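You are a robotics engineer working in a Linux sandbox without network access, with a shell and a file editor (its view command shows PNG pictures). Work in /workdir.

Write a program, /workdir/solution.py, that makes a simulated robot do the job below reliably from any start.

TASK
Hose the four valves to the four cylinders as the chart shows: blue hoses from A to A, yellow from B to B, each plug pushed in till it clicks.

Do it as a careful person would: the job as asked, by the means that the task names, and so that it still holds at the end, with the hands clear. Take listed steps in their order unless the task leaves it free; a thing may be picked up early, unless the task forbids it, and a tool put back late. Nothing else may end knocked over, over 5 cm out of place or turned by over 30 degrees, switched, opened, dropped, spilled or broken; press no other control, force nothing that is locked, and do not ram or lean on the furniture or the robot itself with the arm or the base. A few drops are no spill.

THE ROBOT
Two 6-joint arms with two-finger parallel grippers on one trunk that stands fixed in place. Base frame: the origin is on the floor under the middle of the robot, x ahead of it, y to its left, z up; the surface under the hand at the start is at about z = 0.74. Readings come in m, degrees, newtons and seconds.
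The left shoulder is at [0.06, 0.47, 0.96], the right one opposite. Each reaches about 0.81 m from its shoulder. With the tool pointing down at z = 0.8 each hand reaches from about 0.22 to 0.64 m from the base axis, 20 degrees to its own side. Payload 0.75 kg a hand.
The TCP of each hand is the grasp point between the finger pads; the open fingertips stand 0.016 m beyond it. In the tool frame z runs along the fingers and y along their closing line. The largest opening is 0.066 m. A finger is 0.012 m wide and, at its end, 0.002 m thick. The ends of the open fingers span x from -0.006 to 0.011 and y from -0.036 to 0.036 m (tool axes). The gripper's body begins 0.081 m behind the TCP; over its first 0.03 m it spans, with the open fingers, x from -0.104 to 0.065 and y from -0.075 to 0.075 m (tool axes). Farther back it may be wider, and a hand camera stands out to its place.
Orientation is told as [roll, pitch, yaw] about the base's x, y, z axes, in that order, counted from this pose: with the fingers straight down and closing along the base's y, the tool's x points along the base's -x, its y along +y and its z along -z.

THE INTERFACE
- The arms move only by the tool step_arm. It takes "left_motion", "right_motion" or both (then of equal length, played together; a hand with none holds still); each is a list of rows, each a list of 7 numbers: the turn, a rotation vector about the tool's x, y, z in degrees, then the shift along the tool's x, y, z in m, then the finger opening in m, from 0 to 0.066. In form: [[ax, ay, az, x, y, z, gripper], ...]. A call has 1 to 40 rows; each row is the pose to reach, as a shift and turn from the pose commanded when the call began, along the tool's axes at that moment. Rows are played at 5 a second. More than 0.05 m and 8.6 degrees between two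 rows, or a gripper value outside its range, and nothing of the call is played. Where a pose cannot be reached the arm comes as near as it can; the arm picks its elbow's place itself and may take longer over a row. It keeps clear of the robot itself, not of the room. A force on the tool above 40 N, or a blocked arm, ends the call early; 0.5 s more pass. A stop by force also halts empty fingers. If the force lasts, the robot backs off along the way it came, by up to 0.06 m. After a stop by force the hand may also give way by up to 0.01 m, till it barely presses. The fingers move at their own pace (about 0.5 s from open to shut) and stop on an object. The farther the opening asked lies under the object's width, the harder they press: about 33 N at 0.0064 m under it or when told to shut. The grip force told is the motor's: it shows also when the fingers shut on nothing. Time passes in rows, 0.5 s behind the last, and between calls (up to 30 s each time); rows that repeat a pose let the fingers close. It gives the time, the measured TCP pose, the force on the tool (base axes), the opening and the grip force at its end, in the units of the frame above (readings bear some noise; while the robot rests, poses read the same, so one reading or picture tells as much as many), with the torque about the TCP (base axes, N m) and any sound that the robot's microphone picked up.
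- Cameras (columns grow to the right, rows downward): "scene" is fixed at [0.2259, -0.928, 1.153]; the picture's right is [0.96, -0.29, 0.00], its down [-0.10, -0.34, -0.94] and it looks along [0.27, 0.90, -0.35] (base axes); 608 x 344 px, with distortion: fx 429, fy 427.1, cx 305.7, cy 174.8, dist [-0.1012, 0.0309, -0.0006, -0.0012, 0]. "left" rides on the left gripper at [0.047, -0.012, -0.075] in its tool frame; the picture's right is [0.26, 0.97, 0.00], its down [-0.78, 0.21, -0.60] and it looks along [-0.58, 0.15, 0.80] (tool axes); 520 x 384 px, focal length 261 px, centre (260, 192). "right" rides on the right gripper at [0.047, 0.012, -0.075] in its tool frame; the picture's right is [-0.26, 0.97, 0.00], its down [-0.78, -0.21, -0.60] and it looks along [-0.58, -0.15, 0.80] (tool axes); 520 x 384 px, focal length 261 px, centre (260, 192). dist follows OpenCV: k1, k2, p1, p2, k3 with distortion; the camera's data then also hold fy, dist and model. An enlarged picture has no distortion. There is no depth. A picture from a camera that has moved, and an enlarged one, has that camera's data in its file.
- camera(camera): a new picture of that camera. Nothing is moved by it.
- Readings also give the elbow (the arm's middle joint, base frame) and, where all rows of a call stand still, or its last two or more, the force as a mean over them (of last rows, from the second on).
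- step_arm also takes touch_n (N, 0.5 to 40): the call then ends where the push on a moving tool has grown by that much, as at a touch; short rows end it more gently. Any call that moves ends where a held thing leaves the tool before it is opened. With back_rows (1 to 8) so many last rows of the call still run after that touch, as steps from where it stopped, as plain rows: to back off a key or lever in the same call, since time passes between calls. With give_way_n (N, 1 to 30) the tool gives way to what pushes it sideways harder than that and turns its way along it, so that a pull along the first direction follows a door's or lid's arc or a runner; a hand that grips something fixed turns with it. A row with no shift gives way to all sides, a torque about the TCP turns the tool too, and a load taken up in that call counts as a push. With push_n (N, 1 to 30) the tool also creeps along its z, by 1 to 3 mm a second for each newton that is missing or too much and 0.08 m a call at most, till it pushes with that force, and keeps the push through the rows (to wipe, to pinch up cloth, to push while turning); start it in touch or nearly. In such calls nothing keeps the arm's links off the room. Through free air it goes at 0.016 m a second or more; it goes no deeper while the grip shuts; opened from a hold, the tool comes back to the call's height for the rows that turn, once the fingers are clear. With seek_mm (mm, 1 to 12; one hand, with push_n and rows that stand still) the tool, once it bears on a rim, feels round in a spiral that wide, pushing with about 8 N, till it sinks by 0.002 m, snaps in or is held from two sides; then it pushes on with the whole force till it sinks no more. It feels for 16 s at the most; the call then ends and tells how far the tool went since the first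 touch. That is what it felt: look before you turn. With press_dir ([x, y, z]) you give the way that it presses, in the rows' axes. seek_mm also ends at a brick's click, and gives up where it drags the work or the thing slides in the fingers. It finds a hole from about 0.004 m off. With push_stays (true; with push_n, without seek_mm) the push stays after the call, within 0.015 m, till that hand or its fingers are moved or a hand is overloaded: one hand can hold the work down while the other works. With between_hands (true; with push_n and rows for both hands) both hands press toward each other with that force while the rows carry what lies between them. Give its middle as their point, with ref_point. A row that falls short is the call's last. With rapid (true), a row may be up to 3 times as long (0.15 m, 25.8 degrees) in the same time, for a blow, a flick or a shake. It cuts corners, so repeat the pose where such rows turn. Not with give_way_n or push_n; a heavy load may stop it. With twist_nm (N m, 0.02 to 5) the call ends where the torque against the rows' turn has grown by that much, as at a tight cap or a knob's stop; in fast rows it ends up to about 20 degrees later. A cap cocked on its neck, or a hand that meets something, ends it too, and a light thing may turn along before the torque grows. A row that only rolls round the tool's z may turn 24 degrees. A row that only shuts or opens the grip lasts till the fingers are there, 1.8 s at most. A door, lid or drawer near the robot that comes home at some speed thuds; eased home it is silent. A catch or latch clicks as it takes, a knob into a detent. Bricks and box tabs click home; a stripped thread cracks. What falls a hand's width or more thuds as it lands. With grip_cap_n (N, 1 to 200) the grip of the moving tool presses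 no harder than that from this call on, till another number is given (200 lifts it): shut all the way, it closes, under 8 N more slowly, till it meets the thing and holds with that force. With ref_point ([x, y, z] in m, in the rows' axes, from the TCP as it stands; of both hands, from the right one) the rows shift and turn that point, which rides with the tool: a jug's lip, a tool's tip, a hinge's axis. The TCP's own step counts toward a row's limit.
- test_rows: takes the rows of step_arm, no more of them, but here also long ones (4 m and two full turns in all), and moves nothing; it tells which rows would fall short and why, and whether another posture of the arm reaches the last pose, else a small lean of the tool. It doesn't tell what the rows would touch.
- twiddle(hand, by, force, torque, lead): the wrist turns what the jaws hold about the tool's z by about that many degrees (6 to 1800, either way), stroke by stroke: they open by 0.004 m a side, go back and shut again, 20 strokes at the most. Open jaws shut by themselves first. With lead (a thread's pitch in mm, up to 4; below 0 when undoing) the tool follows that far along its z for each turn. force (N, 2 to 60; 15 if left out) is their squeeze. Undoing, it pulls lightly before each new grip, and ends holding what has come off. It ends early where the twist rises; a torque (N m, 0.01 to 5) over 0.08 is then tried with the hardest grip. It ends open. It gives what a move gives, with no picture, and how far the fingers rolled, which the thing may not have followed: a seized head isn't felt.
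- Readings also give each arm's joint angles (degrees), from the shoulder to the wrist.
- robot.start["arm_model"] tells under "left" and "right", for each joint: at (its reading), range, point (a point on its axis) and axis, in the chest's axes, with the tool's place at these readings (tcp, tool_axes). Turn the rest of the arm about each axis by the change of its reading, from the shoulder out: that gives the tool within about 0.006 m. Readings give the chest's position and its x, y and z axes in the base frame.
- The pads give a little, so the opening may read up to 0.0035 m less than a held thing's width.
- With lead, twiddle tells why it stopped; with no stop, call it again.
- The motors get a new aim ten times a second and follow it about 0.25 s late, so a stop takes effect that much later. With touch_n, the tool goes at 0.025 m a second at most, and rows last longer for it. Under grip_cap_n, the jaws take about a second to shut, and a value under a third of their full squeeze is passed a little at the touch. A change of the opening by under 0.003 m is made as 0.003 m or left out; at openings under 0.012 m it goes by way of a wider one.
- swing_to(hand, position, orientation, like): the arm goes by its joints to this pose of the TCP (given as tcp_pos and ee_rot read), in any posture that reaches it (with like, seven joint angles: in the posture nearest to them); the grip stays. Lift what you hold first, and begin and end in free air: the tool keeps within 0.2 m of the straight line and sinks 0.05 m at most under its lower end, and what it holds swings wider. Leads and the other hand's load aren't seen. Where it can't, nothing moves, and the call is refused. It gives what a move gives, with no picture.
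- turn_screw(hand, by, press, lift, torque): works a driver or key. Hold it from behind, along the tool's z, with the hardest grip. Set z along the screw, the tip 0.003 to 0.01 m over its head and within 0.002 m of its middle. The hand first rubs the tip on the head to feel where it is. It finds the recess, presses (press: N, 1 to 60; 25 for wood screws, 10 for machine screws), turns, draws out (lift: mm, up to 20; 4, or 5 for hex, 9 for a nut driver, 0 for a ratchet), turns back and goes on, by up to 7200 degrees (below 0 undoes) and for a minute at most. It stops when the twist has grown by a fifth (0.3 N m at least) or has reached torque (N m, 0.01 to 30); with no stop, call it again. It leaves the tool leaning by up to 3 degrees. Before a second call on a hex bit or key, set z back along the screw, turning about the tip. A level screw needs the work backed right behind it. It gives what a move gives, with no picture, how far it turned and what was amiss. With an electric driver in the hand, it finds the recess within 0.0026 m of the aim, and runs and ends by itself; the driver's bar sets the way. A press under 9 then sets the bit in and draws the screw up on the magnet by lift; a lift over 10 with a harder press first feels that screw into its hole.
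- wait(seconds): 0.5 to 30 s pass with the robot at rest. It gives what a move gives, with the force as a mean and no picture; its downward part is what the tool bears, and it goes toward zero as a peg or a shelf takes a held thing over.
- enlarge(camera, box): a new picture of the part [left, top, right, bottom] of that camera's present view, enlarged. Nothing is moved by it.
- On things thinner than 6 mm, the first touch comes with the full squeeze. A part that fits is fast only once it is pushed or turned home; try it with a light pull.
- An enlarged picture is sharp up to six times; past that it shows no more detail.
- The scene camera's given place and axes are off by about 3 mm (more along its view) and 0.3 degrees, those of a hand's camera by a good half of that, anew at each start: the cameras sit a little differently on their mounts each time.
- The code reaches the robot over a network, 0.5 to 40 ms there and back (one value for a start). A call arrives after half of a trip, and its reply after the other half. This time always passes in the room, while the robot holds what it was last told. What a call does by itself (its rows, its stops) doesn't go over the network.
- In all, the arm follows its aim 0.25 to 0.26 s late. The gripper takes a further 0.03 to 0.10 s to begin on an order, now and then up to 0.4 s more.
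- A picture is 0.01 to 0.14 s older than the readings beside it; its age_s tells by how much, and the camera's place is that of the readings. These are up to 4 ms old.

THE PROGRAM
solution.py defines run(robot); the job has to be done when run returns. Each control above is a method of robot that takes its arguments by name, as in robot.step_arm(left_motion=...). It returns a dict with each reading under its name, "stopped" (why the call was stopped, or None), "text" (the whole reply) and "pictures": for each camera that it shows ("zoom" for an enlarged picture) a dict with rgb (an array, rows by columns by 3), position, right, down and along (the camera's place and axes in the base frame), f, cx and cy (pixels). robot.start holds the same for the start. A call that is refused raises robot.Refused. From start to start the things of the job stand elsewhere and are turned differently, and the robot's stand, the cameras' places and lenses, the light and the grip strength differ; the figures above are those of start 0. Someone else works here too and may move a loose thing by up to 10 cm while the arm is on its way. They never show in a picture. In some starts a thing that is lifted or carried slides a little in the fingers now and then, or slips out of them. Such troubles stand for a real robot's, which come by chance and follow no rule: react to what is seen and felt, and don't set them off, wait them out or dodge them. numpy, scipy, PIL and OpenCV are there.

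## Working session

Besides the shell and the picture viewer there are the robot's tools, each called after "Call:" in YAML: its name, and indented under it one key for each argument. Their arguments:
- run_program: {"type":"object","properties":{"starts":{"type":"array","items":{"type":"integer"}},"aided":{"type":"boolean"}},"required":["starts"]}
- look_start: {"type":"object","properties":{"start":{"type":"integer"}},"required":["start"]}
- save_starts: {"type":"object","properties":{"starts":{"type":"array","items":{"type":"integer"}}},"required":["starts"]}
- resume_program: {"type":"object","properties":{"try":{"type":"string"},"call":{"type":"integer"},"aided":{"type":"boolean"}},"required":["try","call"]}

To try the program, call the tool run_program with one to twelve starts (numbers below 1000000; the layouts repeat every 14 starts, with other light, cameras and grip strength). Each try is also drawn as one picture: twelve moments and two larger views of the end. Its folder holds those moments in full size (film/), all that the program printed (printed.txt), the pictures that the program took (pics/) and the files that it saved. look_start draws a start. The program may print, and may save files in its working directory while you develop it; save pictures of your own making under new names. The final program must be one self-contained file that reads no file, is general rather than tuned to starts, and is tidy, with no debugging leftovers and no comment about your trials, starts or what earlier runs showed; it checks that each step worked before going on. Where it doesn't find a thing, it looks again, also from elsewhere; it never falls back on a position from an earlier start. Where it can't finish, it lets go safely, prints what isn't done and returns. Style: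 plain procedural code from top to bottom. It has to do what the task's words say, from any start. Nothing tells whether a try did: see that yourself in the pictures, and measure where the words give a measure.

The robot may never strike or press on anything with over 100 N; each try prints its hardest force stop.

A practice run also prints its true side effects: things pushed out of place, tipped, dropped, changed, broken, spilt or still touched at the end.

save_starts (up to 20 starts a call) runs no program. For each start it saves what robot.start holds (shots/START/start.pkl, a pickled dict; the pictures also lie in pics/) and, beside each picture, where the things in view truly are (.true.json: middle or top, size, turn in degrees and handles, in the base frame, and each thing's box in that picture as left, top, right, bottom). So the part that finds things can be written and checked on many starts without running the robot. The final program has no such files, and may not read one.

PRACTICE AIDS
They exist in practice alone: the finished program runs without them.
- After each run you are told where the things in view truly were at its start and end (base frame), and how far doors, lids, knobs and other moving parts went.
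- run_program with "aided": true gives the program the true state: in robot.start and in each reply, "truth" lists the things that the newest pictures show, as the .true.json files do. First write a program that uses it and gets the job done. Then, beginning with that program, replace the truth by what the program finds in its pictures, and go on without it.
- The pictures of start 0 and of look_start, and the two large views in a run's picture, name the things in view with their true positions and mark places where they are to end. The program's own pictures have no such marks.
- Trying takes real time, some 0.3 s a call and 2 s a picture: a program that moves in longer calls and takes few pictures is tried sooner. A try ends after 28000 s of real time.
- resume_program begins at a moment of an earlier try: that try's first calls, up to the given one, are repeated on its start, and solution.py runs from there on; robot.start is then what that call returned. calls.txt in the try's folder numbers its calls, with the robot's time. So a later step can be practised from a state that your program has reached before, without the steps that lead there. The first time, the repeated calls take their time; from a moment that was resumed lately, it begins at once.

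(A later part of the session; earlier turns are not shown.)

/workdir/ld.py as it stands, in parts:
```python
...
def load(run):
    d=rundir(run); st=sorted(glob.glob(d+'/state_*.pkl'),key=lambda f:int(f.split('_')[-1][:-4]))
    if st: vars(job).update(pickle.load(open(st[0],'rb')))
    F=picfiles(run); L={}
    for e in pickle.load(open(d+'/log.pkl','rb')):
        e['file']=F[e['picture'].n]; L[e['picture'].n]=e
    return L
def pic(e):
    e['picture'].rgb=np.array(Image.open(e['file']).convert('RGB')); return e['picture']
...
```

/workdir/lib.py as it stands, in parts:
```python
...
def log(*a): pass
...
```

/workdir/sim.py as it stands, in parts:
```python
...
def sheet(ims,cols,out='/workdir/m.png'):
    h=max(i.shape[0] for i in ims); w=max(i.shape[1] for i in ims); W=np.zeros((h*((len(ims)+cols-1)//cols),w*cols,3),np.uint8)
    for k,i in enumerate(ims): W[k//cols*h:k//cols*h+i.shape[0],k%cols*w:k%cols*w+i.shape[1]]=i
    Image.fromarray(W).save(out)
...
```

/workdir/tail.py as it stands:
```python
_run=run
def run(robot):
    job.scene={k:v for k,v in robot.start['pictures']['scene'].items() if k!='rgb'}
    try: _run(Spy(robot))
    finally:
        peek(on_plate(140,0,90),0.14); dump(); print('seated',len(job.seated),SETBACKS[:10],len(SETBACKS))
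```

```bash
cd /workdir && awk '$2>640 && $2<720' runs/038_start116/dev.log | cut -c1-220 | head -70; ls runs/038_start116 | head -30
```

```text
400 643.5 held left 0.87 [-0.4 -0.5 -0. ] [-0.5 -0.6  0.6] 0.0112
400 643.5 hole 1.0 [0.1 0.1 0.2]
403 647.1 try 0 [-2.  -1.3  0.6] [ 0.2 -2.  -0.5] [ 1.3 -2.4 -0.2] [-4.  0. 17.]
407 651.9 try 0 [ 0.2  4.1 -0.2] [ 1.8 -2.2 -0.1] [ 2.2 -3.3 -0.1] [ 0. -1. 13.]
410 654.3 held left 0.93 [-0.  -0.2  0.5] [-0.1 -0.4  0.1] 0.0112
410 654.3 hole 1.0 [ 0.2 -0.3  0.3]
413 657.9 try 0 [-0.   0.1  0.9] [ 0.3  0.  -1.6] [ 0.4  0.2 -5.3] [-2.  3.  9.]
414 659.0 push 14 [  1.    0.1 -11.4] [-1.  1. 17.] [-0.1  0.4 -0.3 -0.2  0.  -0.1] snap
416 660.4 held left 0.69 [-0.2  0.4 -1. ] [-0.6  0.2  0.7] 0.011
416 660.4 SEAT ('valve', 1, 'B') snap [ 0.2  0.1 10.8] True
419 668.1 plug_in right ('cylinder', 0, 'B') 0.5574490623000146 25 ('slant 46', array([-1. , -0.2, -1. ]))
423 674.5 held right 0.94 [ 0.2  0.4 -0.7] [ 0.1  0.5 -0.1] 0.0115
423 674.5 hole 1.0 [ 0.1 -0.   0.2]
426 678.4 try 0 [-0.5  2.2  3.4] [-0.3  1.8 -0.4] [ 0.6  1.8 -0.6] [-4. -1. 14.]
430 683.2 try 0 [ 1.2 -0.5  4.2] [ 1.9 -0.7 -0.5] [ 1.5 -0.1 -5.4] [ 2.  1. 11.]
431 684.3 push 14 [ 1.7  0.1 -7.1] [ 0.  1. 20.] [ 0.1  0.  -0.1 -1.4  0.   1. ] 
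432 685.5 push 20 [  0.4  -0.1 -11.6] [ 2. -0. 18.] [-0.   0.4 -0.2 -0.1  0.   0. ] snap
434 686.8 held right 0.72 [-0.6 -0.3  0.2] [ 1.9  0.4 -2. ] 0.0115
434 686.8 SEAT ('cylinder', 0, 'B') snap [ 1.   0.  10.7] True
437 692.4 TEXT ['stopped in row 7 (right hand): the force on the tool passed its limit at 40 N (the readings are from after the stop); the commanded pose is now the measured one']
437 692.4 SETBACK stopped in row 7 (right hand): the force on the tool passed its limit at 40 N (the readings are from after the stop)
440 694.8 TEXT ['stopped in row 4 (right hand): the force on the tool passed its limit at 40 N (the readings are from after the stop); the commanded pose is now the measured one']
440 694.8 IN RECOVER stopped in row 4 (right hand): the force on the tool passed its limit at 40 N (the readings are from after the stop)
440 694.8 HOSE (('left', ('valve', 0, 'B'), 48), ('right', ('cylinder', 1, 'B'), 48))
441 696.5 TEXT ['stopped in row 6 (right hand): the force on the tool passed its limit at 40 N (the readings are from after the stop); the commanded pose is now the measured one']
441 696.5 SETBACK stopped in row 6 (right hand): the force on the tool passed its limit at 40 N (the readings are from after the stop)
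444 699.0 TEXT ['stopped in row 4 (right hand): the force on the tool passed its limit at 41 N (the readings are from after the stop); the commanded pose is now the measured one']
444 699.0 IN RECOVER stopped in row 4 (right hand): the force on the tool passed its limit at 41 N (the readings are from after the stop)
445 700.2 TEXT ['stopped in row 4 (right hand): the force on the tool passed its limit at 40 N (the readings are from after the stop); the commanded pose is now the measured one']
445 700.2 SETBACK stopped in row 4 (right hand): the force on the tool passed its limit at 40 N (the readings are from after the stop)
448 703.0 TEXT ['stopped in row 4 (right hand): the force on the tool passed its limit at 53 N (the readings are from after the stop); the commanded pose is now the measured one']
448 703.0 IN RECOVER stopped in row 4 (right hand): the force on the tool passed its limit at 53 N (the readings are from after the stop)
449 704.2 TEXT ['stopped in row 4 (right hand): the force on the tool passed its limit at 40 N (the readings are from after the stop); the commanded pose is now the measured one']
449 704.2 SETBACK stopped in row 4 (right hand): the force on the tool passed its limit at 40 N (the readings are from after the stop)
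452 707.1 TEXT ['stopped in row 4 (right hand): the force on the tool passed its limit at 52 N (the readings are from after the stop); the commanded pose is now the measured one']
452 707.1 IN RECOVER stopped in row 4 (right hand): the force on the tool passed its limit at 52 N (the readings are from after the stop)
453 708.2 TEXT ['stopped in row 4 (right hand): the force on the tool passed its limit at 40 N (the readings are from after the stop); the commanded pose is now the measured one']
453 708.2 SETBACK stopped in row 4 (right hand): the force on the tool passed its limit at 40 N (the readings are from after the stop)
456 711.1 TEXT ['stopped in row 4 (right hand): the force on the tool passed its limit at 50 N (the readings are from after the stop); the commanded pose is now the measured one']
456 711.1 IN RECOVER stopped in row 4 (right hand): the force on the tool passed its limit at 50 N (the readings are from after the stop)
457 712.2 TEXT ['stopped in row 4 (right hand): the force on the tool passed its limit at 40 N (the readings are from after the stop); the commanded pose is now the measured one']
457 712.2 SETBACK stopped in row 4 (right hand): the force on the tool passed its limit at 40 N (the readings are from after the stop)
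calls.txt
dev.log
film
film.png
log.pkl
notes.pkl
pics
printed.txt
solution.py
state_103.pkl
state_154.pkl
state_206.pkl
state_261.pkl
state_314.pkl
state_372.pkl
state_440.pkl
state_52.pkl
```

```bash
cd /workdir && cat dev.py | head -90; cat ld.py; sed -n 430,446p runs/038_start116/calls.txt | cut -c1-200; python3 -c "
import pickle
L=pickle.load(open('runs/038_start116/log.pkl','rb'))
print([(l['kind'],l.get('n')) for l in L][-40:])
" 2>&1 | cut -c1-1500; ls runs/038_start116/film
```

```text
import json, numpy as np, cv2
from PIL import Image
np.set_printoptions(precision=4,suppress=True,linewidth=150)
def load(f):
    f=f.replace('.png','')
    p=json.load(open(f+'.json'))
    p={k:(np.array(v) if isinstance(v,list) else v) for k,v in p.items()}
    p['rgb']=np.array(Image.open(f+'.png').convert('RGB')); return p
def proj(pic,P):
    d=np.asarray(P)-pic['position']; z=d@pic['along']
    return np.stack([pic['cx']+pic['f']*(d@pic['right'])/z,pic['cy']+pic['f']*(d@pic['down'])/z],-1)
def ray(pic,u):
    return pic['along']+pic['right']*(u[0]-pic['cx'])/pic['f']+pic['down']*(u[1]-pic['cy'])/pic['f']
def onz(pic,u,z):
    r=ray(pic,u); return pic['position']+r*(z-pic['position'][2])/r[2]
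def grid(f,s=2.5,out='m.png',box=None):
    im=Image.open(f).convert('RGB'); x0,y0=0,0
    if box: im=im.crop(box); x0,y0=box[:2]
    a=np.array(im.resize((int(im.width*s),int(im.height*s)),Image.BICUBIC))
    for x in range(-x0%50,im.width,50):
        for y in range(-y0%50,im.height,50):
            cv2.drawMarker(a,(int((x+.5)*s),int((y+.5)*s)),(255,0,0),cv2.MARKER_CROSS,6)
        cv2.putText(a,str(x+x0),(int(x*s),12),0,.4,(255,0,0))
    for y in range(-y0%50,im.height,50): cv2.putText(a,str(y+y0),(0,int(y*s)),0,.4,(255,0,0))
    Image.fromarray(a).save(out)
from sim import *
import json,glob,sys,os
def rundir(r): return r if os.path.isdir(r) else 'runs/'+r
def picfiles(run):
    d=rundir(run); calls=[int(l.split()[0]) for l in open(d+'/calls.txt') if l.split()[-1] in ('camera','enlarge')]
    files=[f for f in sorted(glob.glob(d+'/pics/*.png'),key=lambda f:int(os.path.basename(f).split('_')[0])) if not os.path.basename(f).startswith('000')]
    return dict(zip(calls[::-1],files[::-1]))
def load(run):
    d=rundir(run); st=sorted(glob.glob(d+'/state_*.pkl'),key=lambda f:int(f.split('_')[-1][:-4]))
    if st: vars(job).update(pickle.load(open(st[0],'rb')))
    F=picfiles(run); L={}
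    for e in pickle.load(open(d+'/log.pkl','rb')):
        e['file']=F[e['picture'].n]; L[e['picture'].n]=e
    return L
def pic(e):
    e['picture'].rgb=np.array(Image.open(e['file']).convert('RGB')); return e['picture']
def annotate(e):
    P=pic(e); im=np.uint8(255*(P.rgb/255.)**0.75).copy()
    if e.get('c') is not None:
        for u in project(P,outline(P.camera[0],e['c'],e['a'])[0]): cv2.circle(im,np.int32(u),1,(255,0,0),-1)
    if e.get('port') is not None:
        for a in range(0,360,30): cv2.circle(im,np.int32(project(P,e['port']+HOLE_RADIUS*level(a))),1,(0,255,0),-1)
    cv2.putText(im,f"{P.n} {e['kind']} {e['t']:.0f}",(4,16),0,0.55,(255,0,255),2)
    return im
if __name__=='__main__':
    # python3 ld.py cols scale run:n,n,n run:kind ...
    ims=[]
    for a in sys.argv[3:]:
        run,ns=a.split(':'); L=load(run)
        for n in ns.split(','):
            for e in ([L[int(n)]] if n.isdigit() else [e for e in L.values() if e['kind']==n]):
                im=annotate(e); cv2.putText(im,run[-7:],(4,36),0,0.5,(255,0,255),1)
                ims.append(cv2.resize(im,None,fx=float(sys.argv[2]),fy=float(sys.argv[2]),interpolation=cv2.INTER_AREA))
    sheet(ims,int(sys.argv[1]))
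430 683.2 s step_arm
431 684.3 s step_arm
432 685.5 s step_arm
433 686.8 s step_arm
434 686.8 s enlarge
435 689.0 s step_arm
436 690.5 s step_arm
437 692.4 s step_arm
438 692.4 s enlarge
439 693.5 s step_arm
440 694.8 s step_arm
441 696.5 s step_arm
442 696.5 s enlarge
443 697.8 s step_arm
444 699.0 s step_arm
445 700.2 s step_arm
446 700.2 s enlarge
[('held', None), ('held', None), ('survey', None), ('pick', None), ('held', None), ('upright', None), ('upright', None), ('upright', None), ('upright', None), ('held', None), ('held', None), ('held', None), ('held', None), ('held', None), ('survey', None), ('pick', None), ('held', None), ('upright', None), ('upright', None), ('upright', None), ('upright', None), ('upright', None), ('held', None), ('held', None), ('held', None), ('held', None), ('held', None), ('held', None), ('peek', None), ('peek', None), ('peek', None), ('peek', None), ('peek', None), ('peek', None), ('peek', None), ('peek', None), ('peek', None), ('peek', None), ('peek', None), ('peek', None)]
00_0s.png
01_27s.png
02_66s.png
03_95s.png
04_127s.png
05_161s.png
06_239s.png
07_302s.png
08_375s.png
09_472s.png
10_656s.png
11_759s.png
```

```bash
cd /workdir && python3 ld.py 2 1.3 038_start116:423,434,438,442; sed -n 1,80p sim.py | cut -c1-200; ls src; grep -n "def peek" -A14 lib.py | cut -c1-200
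```

```text
from lib import *
import pickle
np.set_printoptions(precision=4,suppress=True,linewidth=160)
def offline(s=0,plate=None):
    class R: pass
    r=R(); r.start=pickle.load(open(f'/workdir/shots/{s}/start.pkl','rb')); begin(r)
    if plate is not None: job.plate=(np.array([*plate,TABLE]),np.eye(3))
LAY=[(.355,-.05),(.255,-.05),(.305,0),(.305,-.1),(.255,-.1),(.355,0),(.305,0),(.255,-.05),(.305,-.05),(.255,.05),(.255,.05),(.255,.05),(.355,-.1),(.305,-.05)]
from PIL import Image
def draw_fit(e,c,a,size=300,half=0.028):
    pic=e.picture; u0=project(pic,c); s=size/2/(half*pic.f/np.linalg.norm(c-pic.camera[0]))
    A=np.array([[s,0,size/2-s*(u0[0]-.5)],[0,s,size/2-s*(u0[1]-.5)]]); im=cv2.warpAffine(pic.rgb,A,(size,size),flags=cv2.INTER_CUBIC)
    im=np.uint8(255*(im/255.)**0.7)
    for u in project(pic,outline(pic.camera[0],c,a)[0]): cv2.circle(im,np.int32((u-u0)*s+size/2),1,(255,0,0),-1)
    for u,w in zip(e.goals,e.weights):
        if w>0.03: cv2.circle(im,np.int32((u-u0)*s+size/2),1,(0,255,0),-1)
    return im
def sheet(ims,cols,out='/workdir/m.png'):
    h=max(i.shape[0] for i in ims); w=max(i.shape[1] for i in ims); W=np.zeros((h*((len(ims)+cols-1)//cols),w*cols,3),np.uint8)
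    for k,i in enumerate(ims): W[k//cols*h:k//cols*h+i.shape[0],k%cols*w:k%cols*w+i.shape[1]]=i
    Image.fromarray(W).save(out)
def scatter(series,title='',size=(420,330),lines=()):
    X=np.concatenate([s[0] for s in series]); Y=np.concatenate([s[1] for s in series]); im=np.full((size[1],size[0],3),255,np.uint8)
    x0,x1,y0,y1=X.min(),X.max(),Y.min(),Y.max(); dx=(x1-x0)*.06+1e-9; dy=(y1-y0)*.06+1e-9
    f=lambda x,y:(int((x-x0+dx)/(x1-x0+2*dx)*size[0]),int(size[1]-(y-y0+dy)/(y1-y0+2*dy)*size[1]))
    cv2.line(im,f(x0,0),f(x1,0),(190,190,190)); cv2.line(im,f(0,y0),f(0,y1),(190,190,190))
    for a,b in lines: cv2.line(im,f(x0,a*x0+b),f(x1,a*x1+b),(0,0,0))
    for k,s in enumerate(series):
        for x,y in zip(s[0],s[1]): cv2.circle(im,f(x,y),2,[(220,0,0),(0,0,220),(0,150,0),(200,120,0),(150,0,150),(0,150,150)][k%6],-1)
    cv2.putText(im,f'{title} x {x0:.2f}..{x1:.2f} y {y0:.2f}..{y1:.2f}',(4,14),0,.45,(0,0,0),1); cv2.rectangle(im,(0,0),(size[0]-1,size[1]-1),(0,0,0))
    return im
a_arm.py
b_plate.py
c_plug.py
e_steps.py
f_job.py
g_chart.py
h_run.py
```

View /workdir/m.png

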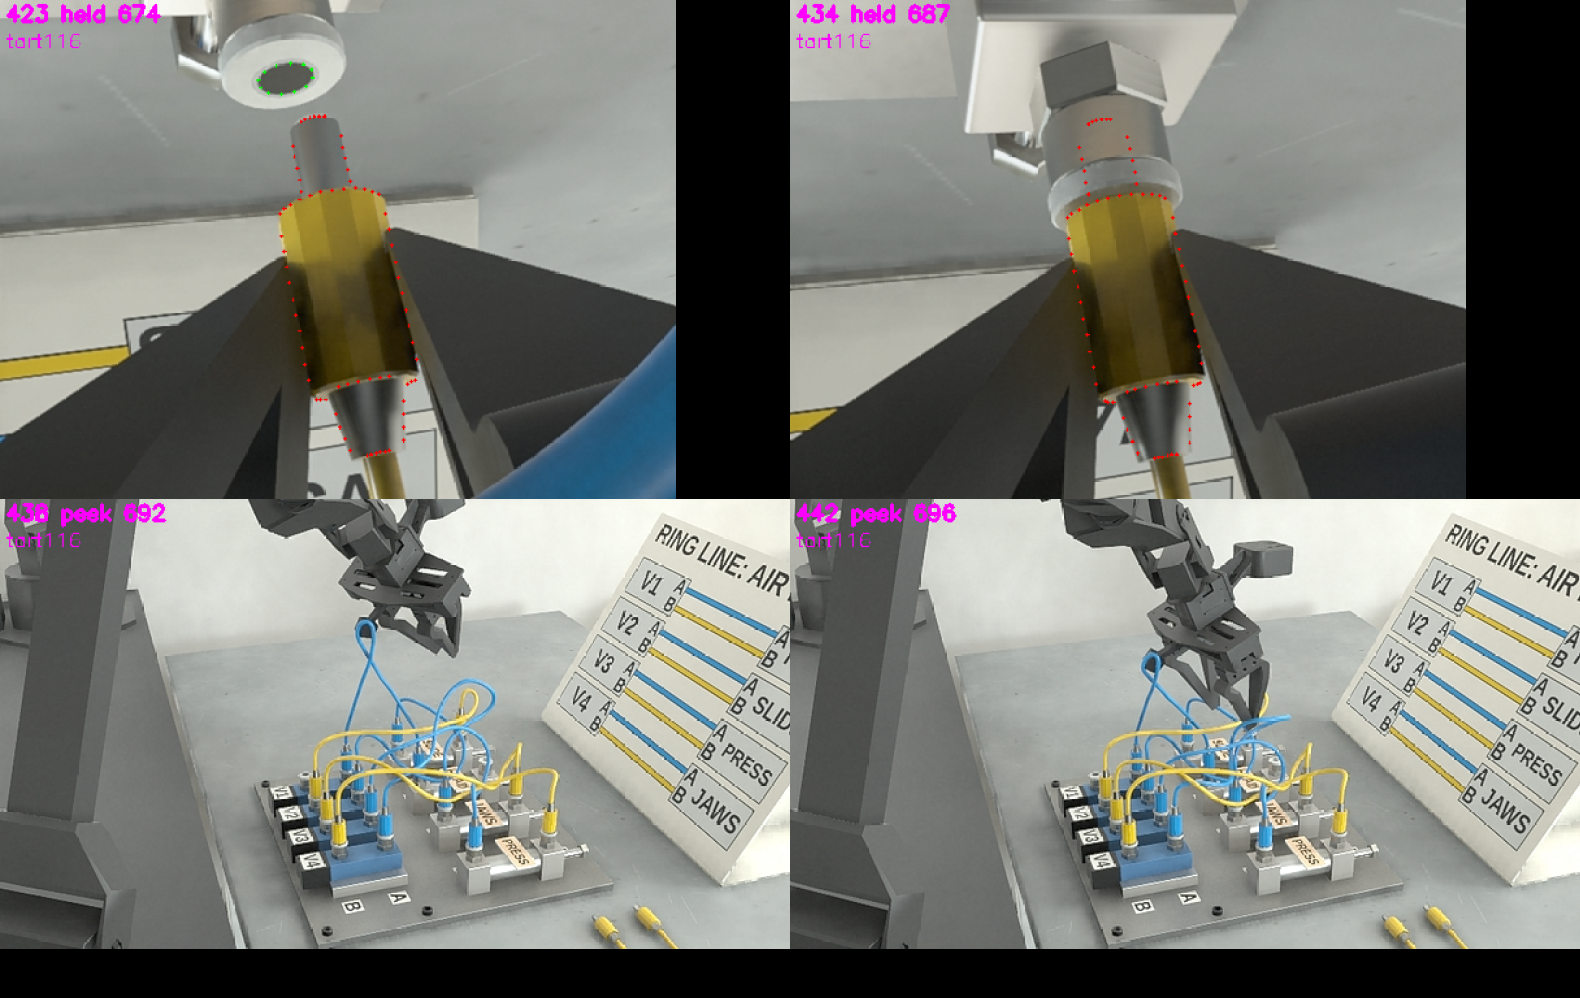

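```bash
cd /workdir && python3 - <<'E'
from ld import *
L=load('038_start116')
ks=[k for k,e in L.items() if e['kind']=='peek']
print(ks)
ims=[]
for k in ks[:1]+ks[1:4]+ks[-2:]:
    P=pic(L[k]); im=np.uint8(255*(P.rgb/255.)**0.7)[0:230,190:430]
    im=cv2.resize(im,None,fx=2.2,fy=2.2,interpolation=cv2.INTER_CUBIC); cv2.putText(im,str(k),(4,16),0,.6,(255,0,255),2); ims.append(im)
sheet(ims,3)
E
cat mk.sh; grep -n "def peek" -A10 dev_tail.py tail*.py lib.py | cut -c1-220 | head -30; grep -n "437\|436\|435\|419\|420\|421" runs/038_start116/calls.txt | head
```

```text
[438, 442, 446, 450, 454, 458, 462, 466, 470, 474, 477, 492]
#!/bin/bash
# usage: mk.sh tail.py  -> solution.py ; also lib.py (no tail)
cat src/[a-w]_*.py > lib.py
cat lib.py dev_tail.py $1 > solution.py
cat >> lib.py <<'EOT'
def dbg(*a): pass
def note(*a): pass
def log(*a): pass
def extra(): pass
EOT
dev_tail.py:30:def peek(P,half):
dev_tail.py-31-    pic=job.scene; d=np.asarray(P)-pic['position']; z=d@pic['along']; u=np.array([pic['cx']+pic['f']*(d@pic['right'])/z,pic['cy']+pic['f']*(d@pic['down'])/z]); s=half*pic['f']/z
dev_tail.py-32-    try: job.robot.enlarge(camera='scene',box=[int(b) for b in (max(0,u[0]-s*1.77),max(0,u[1]-s),min(608,u[0]+s*1.77),min(344,u[1]+s))])
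dev_tail.py-33-    except Exception as e: print('peek',e)
dev_tail.py-34-    P=SimpleNamespace(n=job.robot.n); LOG.append(dict(kind='peek',picture=P,t=job.reply['time_s']))
dev_tail.py:35:def peek_all(): peek(on_plate(130,0,130),0.22)
dev_tail.py-36-def note(kind,*a):
dev_tail.py-37-    r=job.reply
dev_tail.py-38-    NOTES.append((kind,r['time_s'],a,{h:(joints(h),r[h+'_force'],r[h+'_moment'],r[h+'_opening'],r[h+'_finger_force']) for h in HANDS},r.get('heard'),job.robot.n))
dev_tail.py-39-def dump(): pickle.dump(NOTES,open('notes.pkl','wb')); pickle.dump(LOG,open('log.pkl','wb'))
dev_tail.py-40-def extra():
dev_tail.py-41-    x=[l for l in job.reply['text'].split('\n') if not l.startswith(('time_s','left_','right_','chest','left joints allow','right joints allow','stops so far','heard: snap'))]
dev_tail.py-42-    if x: dbg('TEXT',x)
dev_tail.py-43-
dev_tail.py-44-def arm_balls(hand, q):
dev_tail.py-45-    """Middles and radii of balls that cover a gripper, its wrist and its forearm."""
262:262 419.9 s step_arm
263:263 420.0 s camera
269:269 435.6 s step_arm
270:270 436.9 s step_arm
419:419 668.1 s step_arm
420:420 671.9 s step_arm
421:421 672.8 s step_arm
435:435 689.0 s step_arm
436:436 690.5 s step_arm
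437:437 692.4 s step_arm
```

View /workdir/m.png

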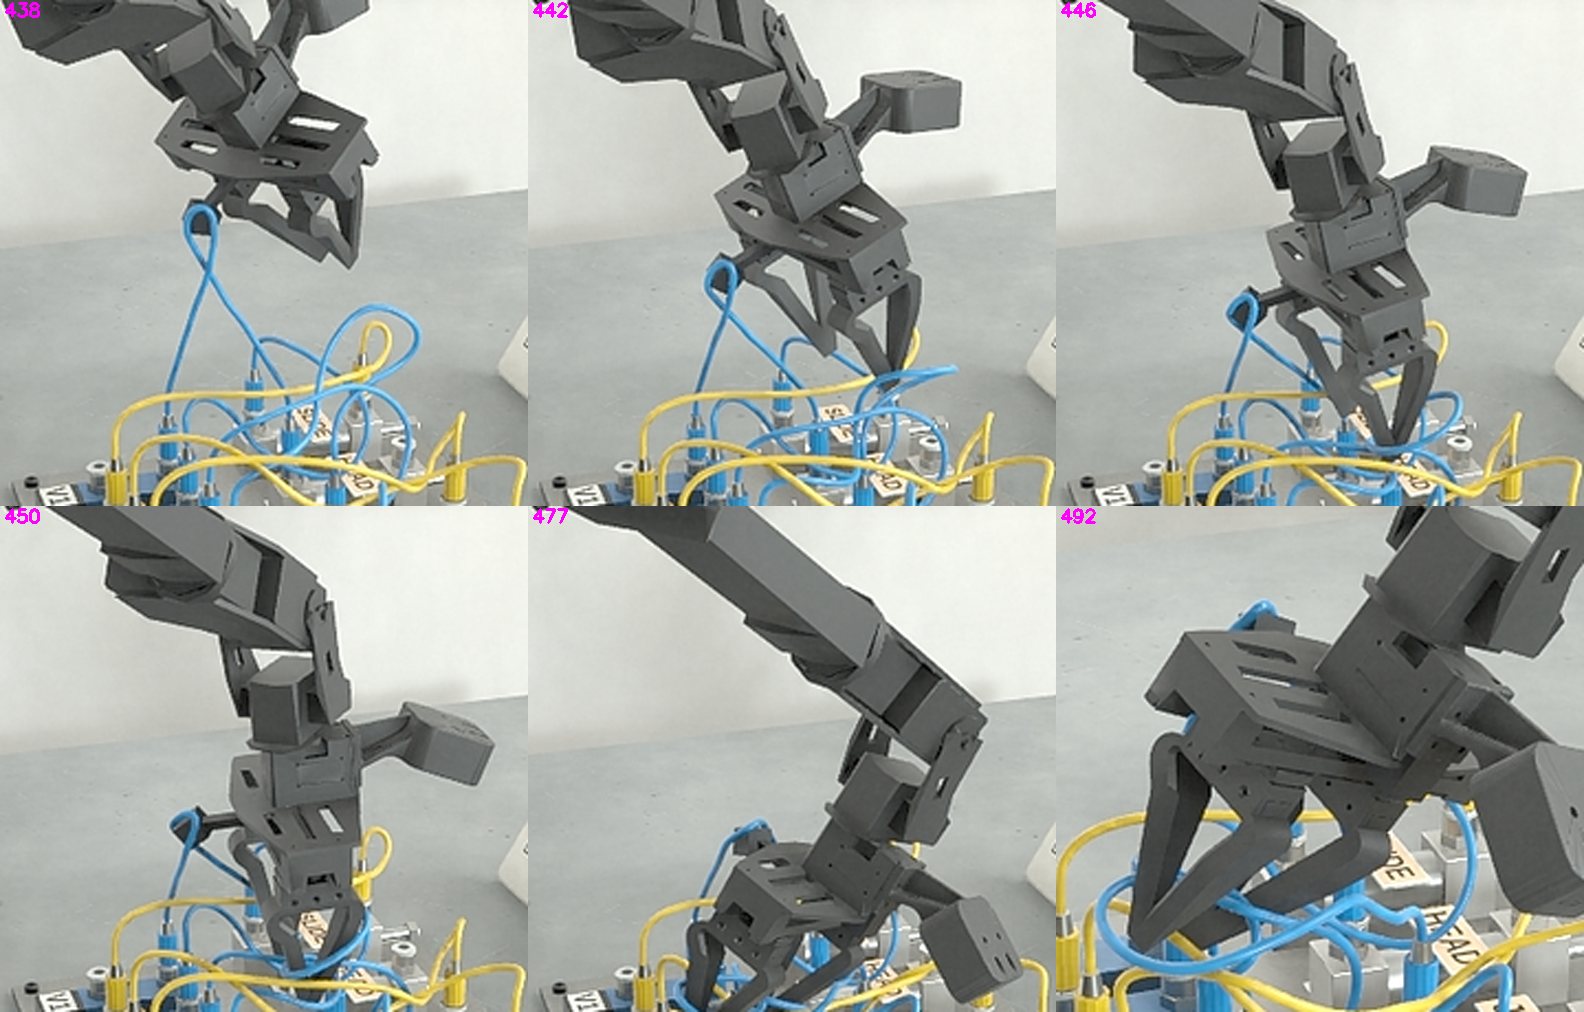

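```bash
cd /workdir; awk '$2>365 && $2<500' runs/038_start120/dev.log | cut -c1-200 | head -80
```

```text
234 370.7 held left 0.66 [ 2.2 -0.1 -1.5] [ 5.2 -1.3 -6.7] 0.0114
234 370.7 hole 1.0 [ 0.1 -0.   0.1]
237 375.2 try 0 [ 1.4 -0.1  3.9] [ 1.6 -0.   0.6] [ 1.7 -0.  -1.3] [-4.  3. 14.]
241 379.9 try 0 [0.1 0.5 3.4] [ 0.4  0.3 -1.1] [ 1.2  0.1 -1.1] [-5.  2. 16.]
244 382.4 held left 0.61 [-1.1  0.4  0.9] [-1.6  0.3  2.3] 0.0114
244 382.4 hole 1.0 [ 0.  -0.1  0. ]
247 386.5 try 0 [0.6 0.1 2. ] [ 0.4  0.8 -0.8] [ 0.8  0.7 -0.9] [-8.  4. 18.]
251 391.2 try 1.3 [1.4 0.3 3.5] [ 3.4 -1.1  0.7] [ 3.1 -1.  -0.7] [-4.  2. 16.]
254 393.6 held left 0.67 [ 1.8 -0.4 -2.8] [-3.2 -0.4  4. ] 0.0114
254 393.6 hole 1.0 [-0.  -0.2 -0.1]
257 397.9 try 0 [-1.6 -1.7  2.6] [ 0.1 -1.4  0.3] [ 0.7 -1.1  0.1] [-9.  5. 16.]
261 402.7 try -1.3 [-1.2  0.3  1.7] [-2.2 -0.5 -1.2] [-1.8 -0.4 -4.6] [-5.  2. 13.]
262 403.9 push 14 [ 0.1 -0.2 -6.1] [-12.   6.  25.] [ 0.2 -0.3  0.   0.1  0.4  0.3] 
263 405.1 push 20 [ 0.4  0.1 -7.2] [-8.  4. 26.] [ 0.  -0.2  0.  -0.   0.2  0.4] 
264 406.2 push 25 [ 0.9  0.1 -8.8] [-5.  4. 32.] [-0.1  0.  -0.  -0.4 -0.2  0.8] 
266 407.5 held left 0.67 [-3.7  0.1 -1.3] [ 6.6  1.  -9.3] 0.0111
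266 407.5 SEAT ('cylinder', 0, 'A')  [ 1.7 -1.  16.5] True
268 411.3 SETBACK regrip
272 416.3 closed left 0.0111 ('slant 48', array([ 2. ,  0. , -0.3]))
273 416.3 held left 0.75 [-1.7  0.8 -2.4] [ 4.4 -1.  -5.6] 0.0111
274 417.9 push 14 [ 1.3  0.3 -6.2] [-8.  3. 23.] [-0.2 -0.3 -0.3  1.2 -0.5 -0.7] 
276 419.2 held left 0.74 [-1.  -0.3  0.3] [ 0.4  0.  -0.6] 0.0109
276 419.2 SEAT ('cylinder', 0, 'A')  [ 1.8 -0.7 16.3] True
277 420.8 pull 8 [-0.4 -0.2  0.3] [5.3, -5.9, -16.0] 
278 422.0 pull 16 [ 7.6 -4.6 30.7] [-1.1, 0.1, -6.6] 
280 423.1 held left 0.78 [ 0.6 -0.  -0.3] [ 1.4 -0.1 -2.1] 0.0109
281 424.7 SETBACK the plug doesn't go home; a hose may lie under it
284 425.6 held left 0.87 [ 0.4 -0.4  0.4] [ 0.8  1.3 -1.3] 0.0108
286 426.6 held right 0.93 [ 0.3 -0.2 -0.6] [-0.2 -0.4  0.2] 0.0109
286 426.6 plug_in left ('cylinder', 0, 'A') 0.2663619649404105 -60 ('slant 60', array([ 2.3,  0.1, -2.2]))
287 430.6 TEXT ['stopped in row 17 (left hand): the force on the tool passed its limit at 40 N (the readings are from after the stop); the commanded pose is now the measured one']
287 430.6 SETBACK stopped in row 17 (left hand): the force on the tool passed its limit at 40 N (the readings are from after the stop)
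291 432.2 held left 0.76 [-0.1 -0.4  0.6] [-0.8  0.5  1.4] 0.0108
294 434.4 held right 0.95 [-0.1 -0.  -0.1] [ 0.2 -0.1 -0.2] 0.0109
294 434.4 plug_in left ('cylinder', 0, 'A') 0.3605215659086343 -25 ('slant 58', array([ 1.8, -0.3, -2.1]))
298 441.8 held left 0.74 [ 1.2 -0.2 -1.4] [ 2.2  1.7 -4.1] 0.0109
298 441.8 hole 1.0 [ 0.1 -0.2  0.1]
301 445.9 try 0 [ 0.7 -1.   5.7] [ 0.2 -0.6 -0.7] [ 0.7  0.  -1.4] [-8.  4. 17.]
305 450.6 try 0 [ 0.2 -0.8  2. ] [ 0.7 -0.  -1.2] [-0.   0.5 -5.1] [-9.  5. 13.]
306 451.8 push 14 [ 1.   0.1 -5.9] [-11.   2.  25.] [-0.2 -0.4  0.  -0.4 -0.5  0.3] 
307 453.0 push 20 [ 1.2  0.5 -6.1] [-11.   5.  28.] [-0.2 -0.4 -0.  -0.2 -0.5  0.1] 
308 454.1 push 25 [ 1.2  0.5 -6.3] [-9.  4. 34.] [-0.3 -0.4 -0.1 -0.2 -0.6  0.2] 
309 455.2 push 30 [ 1.1  1.1 -7. ] [-8.  5. 39.] [-0.5 -0.5 -0.  -0.5 -1.1  0.3] 
310 456.2 TEXT ['stopped in row 2 (left hand): the force on the tool passed its limit at 40 N (the readings are from after the stop); the commanded pose is now the measured one']
310 456.2 SETBACK stopped in row 2 (left hand): the force on the tool passed its limit at 40 N (the readings are from after the stop)
318 465.7 held right 0.84 [-0.2  0.2  0.6] [-0.2 -0.   0.2] 0.0109
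318 465.7 plug_in left ('cylinder', 0, 'A') 0.610782281603464 -20 ('slant 0', array([0., 0., 0.]))
322 475.2 closed left 0.0127 ('slant 48', array([2.4, 0. , 0.3]))
323 477.0 SETBACK the plug is gone
329 483.7 held right 0.81 [ 0.2 -0.4 -0.3] [-0.8 -0.2  0.9] 0.0109
330 489.1 TEXT ['heard: thud', 'stopped in row 22 (right hand): the force on the tool passed its limit at 40 N (the readings are from after the stop); the commanded pose is now the measured one']
330 489.1 SETBACK stopped in row 22 (right hand): the force on the tool passed its limit at 40 N (the readings are from after the stop)
```

```bash
cd /workdir && awk '$2>335 && $2<371' runs/038_start120/dev.log | cut -c1-200 | head -30; python3 ld.py 4 0.75 038_start120:234,244,254,266,273,276,280,298,peek
```

```text
213 335.5 at plug [1.  0.3 1.2]
214 336.8 closed left 0.0114 ('slant 47', array([ 0.4,  0. , -0.1]))
218 348.6 held left 0.89 [0.3 0.2 0.4] [ 0.6  0.  -0.7] 0.0114
219 348.6 upright right 0.88 0.99 [0.4119 0.0659 1.001 ] [ 1. -3.]
221 349.8 upright right 0.92 0.84 [0.4119 0.0568 1.0011] [ 1. -2.]
223 351.0 upright right 0.91 0.84 [0.4121 0.0556 1.0011] [ 1. -2.]
223 351.0 hangs [5. 6. 1.] [-2. -2.]
225 353.6 upright right 0.93 0.91 [0.412  0.0544 1.0015] [ 2. -2.]
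225 353.6   off [29.3  0.7 -1.3] 48
227 355.2 upright right 0.93 0.95 [0.4124 0.0545 1.0014] [ 1. -2.]
227 355.2   off [ 0.2  0.2 -1.1] 48
228 356.6 closed right 0.0111 ('slant 48', array([1.8, 0. , 1.1]))
229 356.6 held right 0.96 [ 0.1  0.2 -0.4] [-0.4  0.5  0.4] 0.0111
230 363.2 plug_in left ('cylinder', 0, 'A') 0.5863195832759245 -20 ('slant 48', array([0.2, 0.2, 0.4]))
234 370.7 held left 0.66 [ 2.2 -0.1 -1.5] [ 5.2 -1.3 -6.7] 0.0114
234 370.7 hole 1.0 [ 0.1 -0.   0.1]
```

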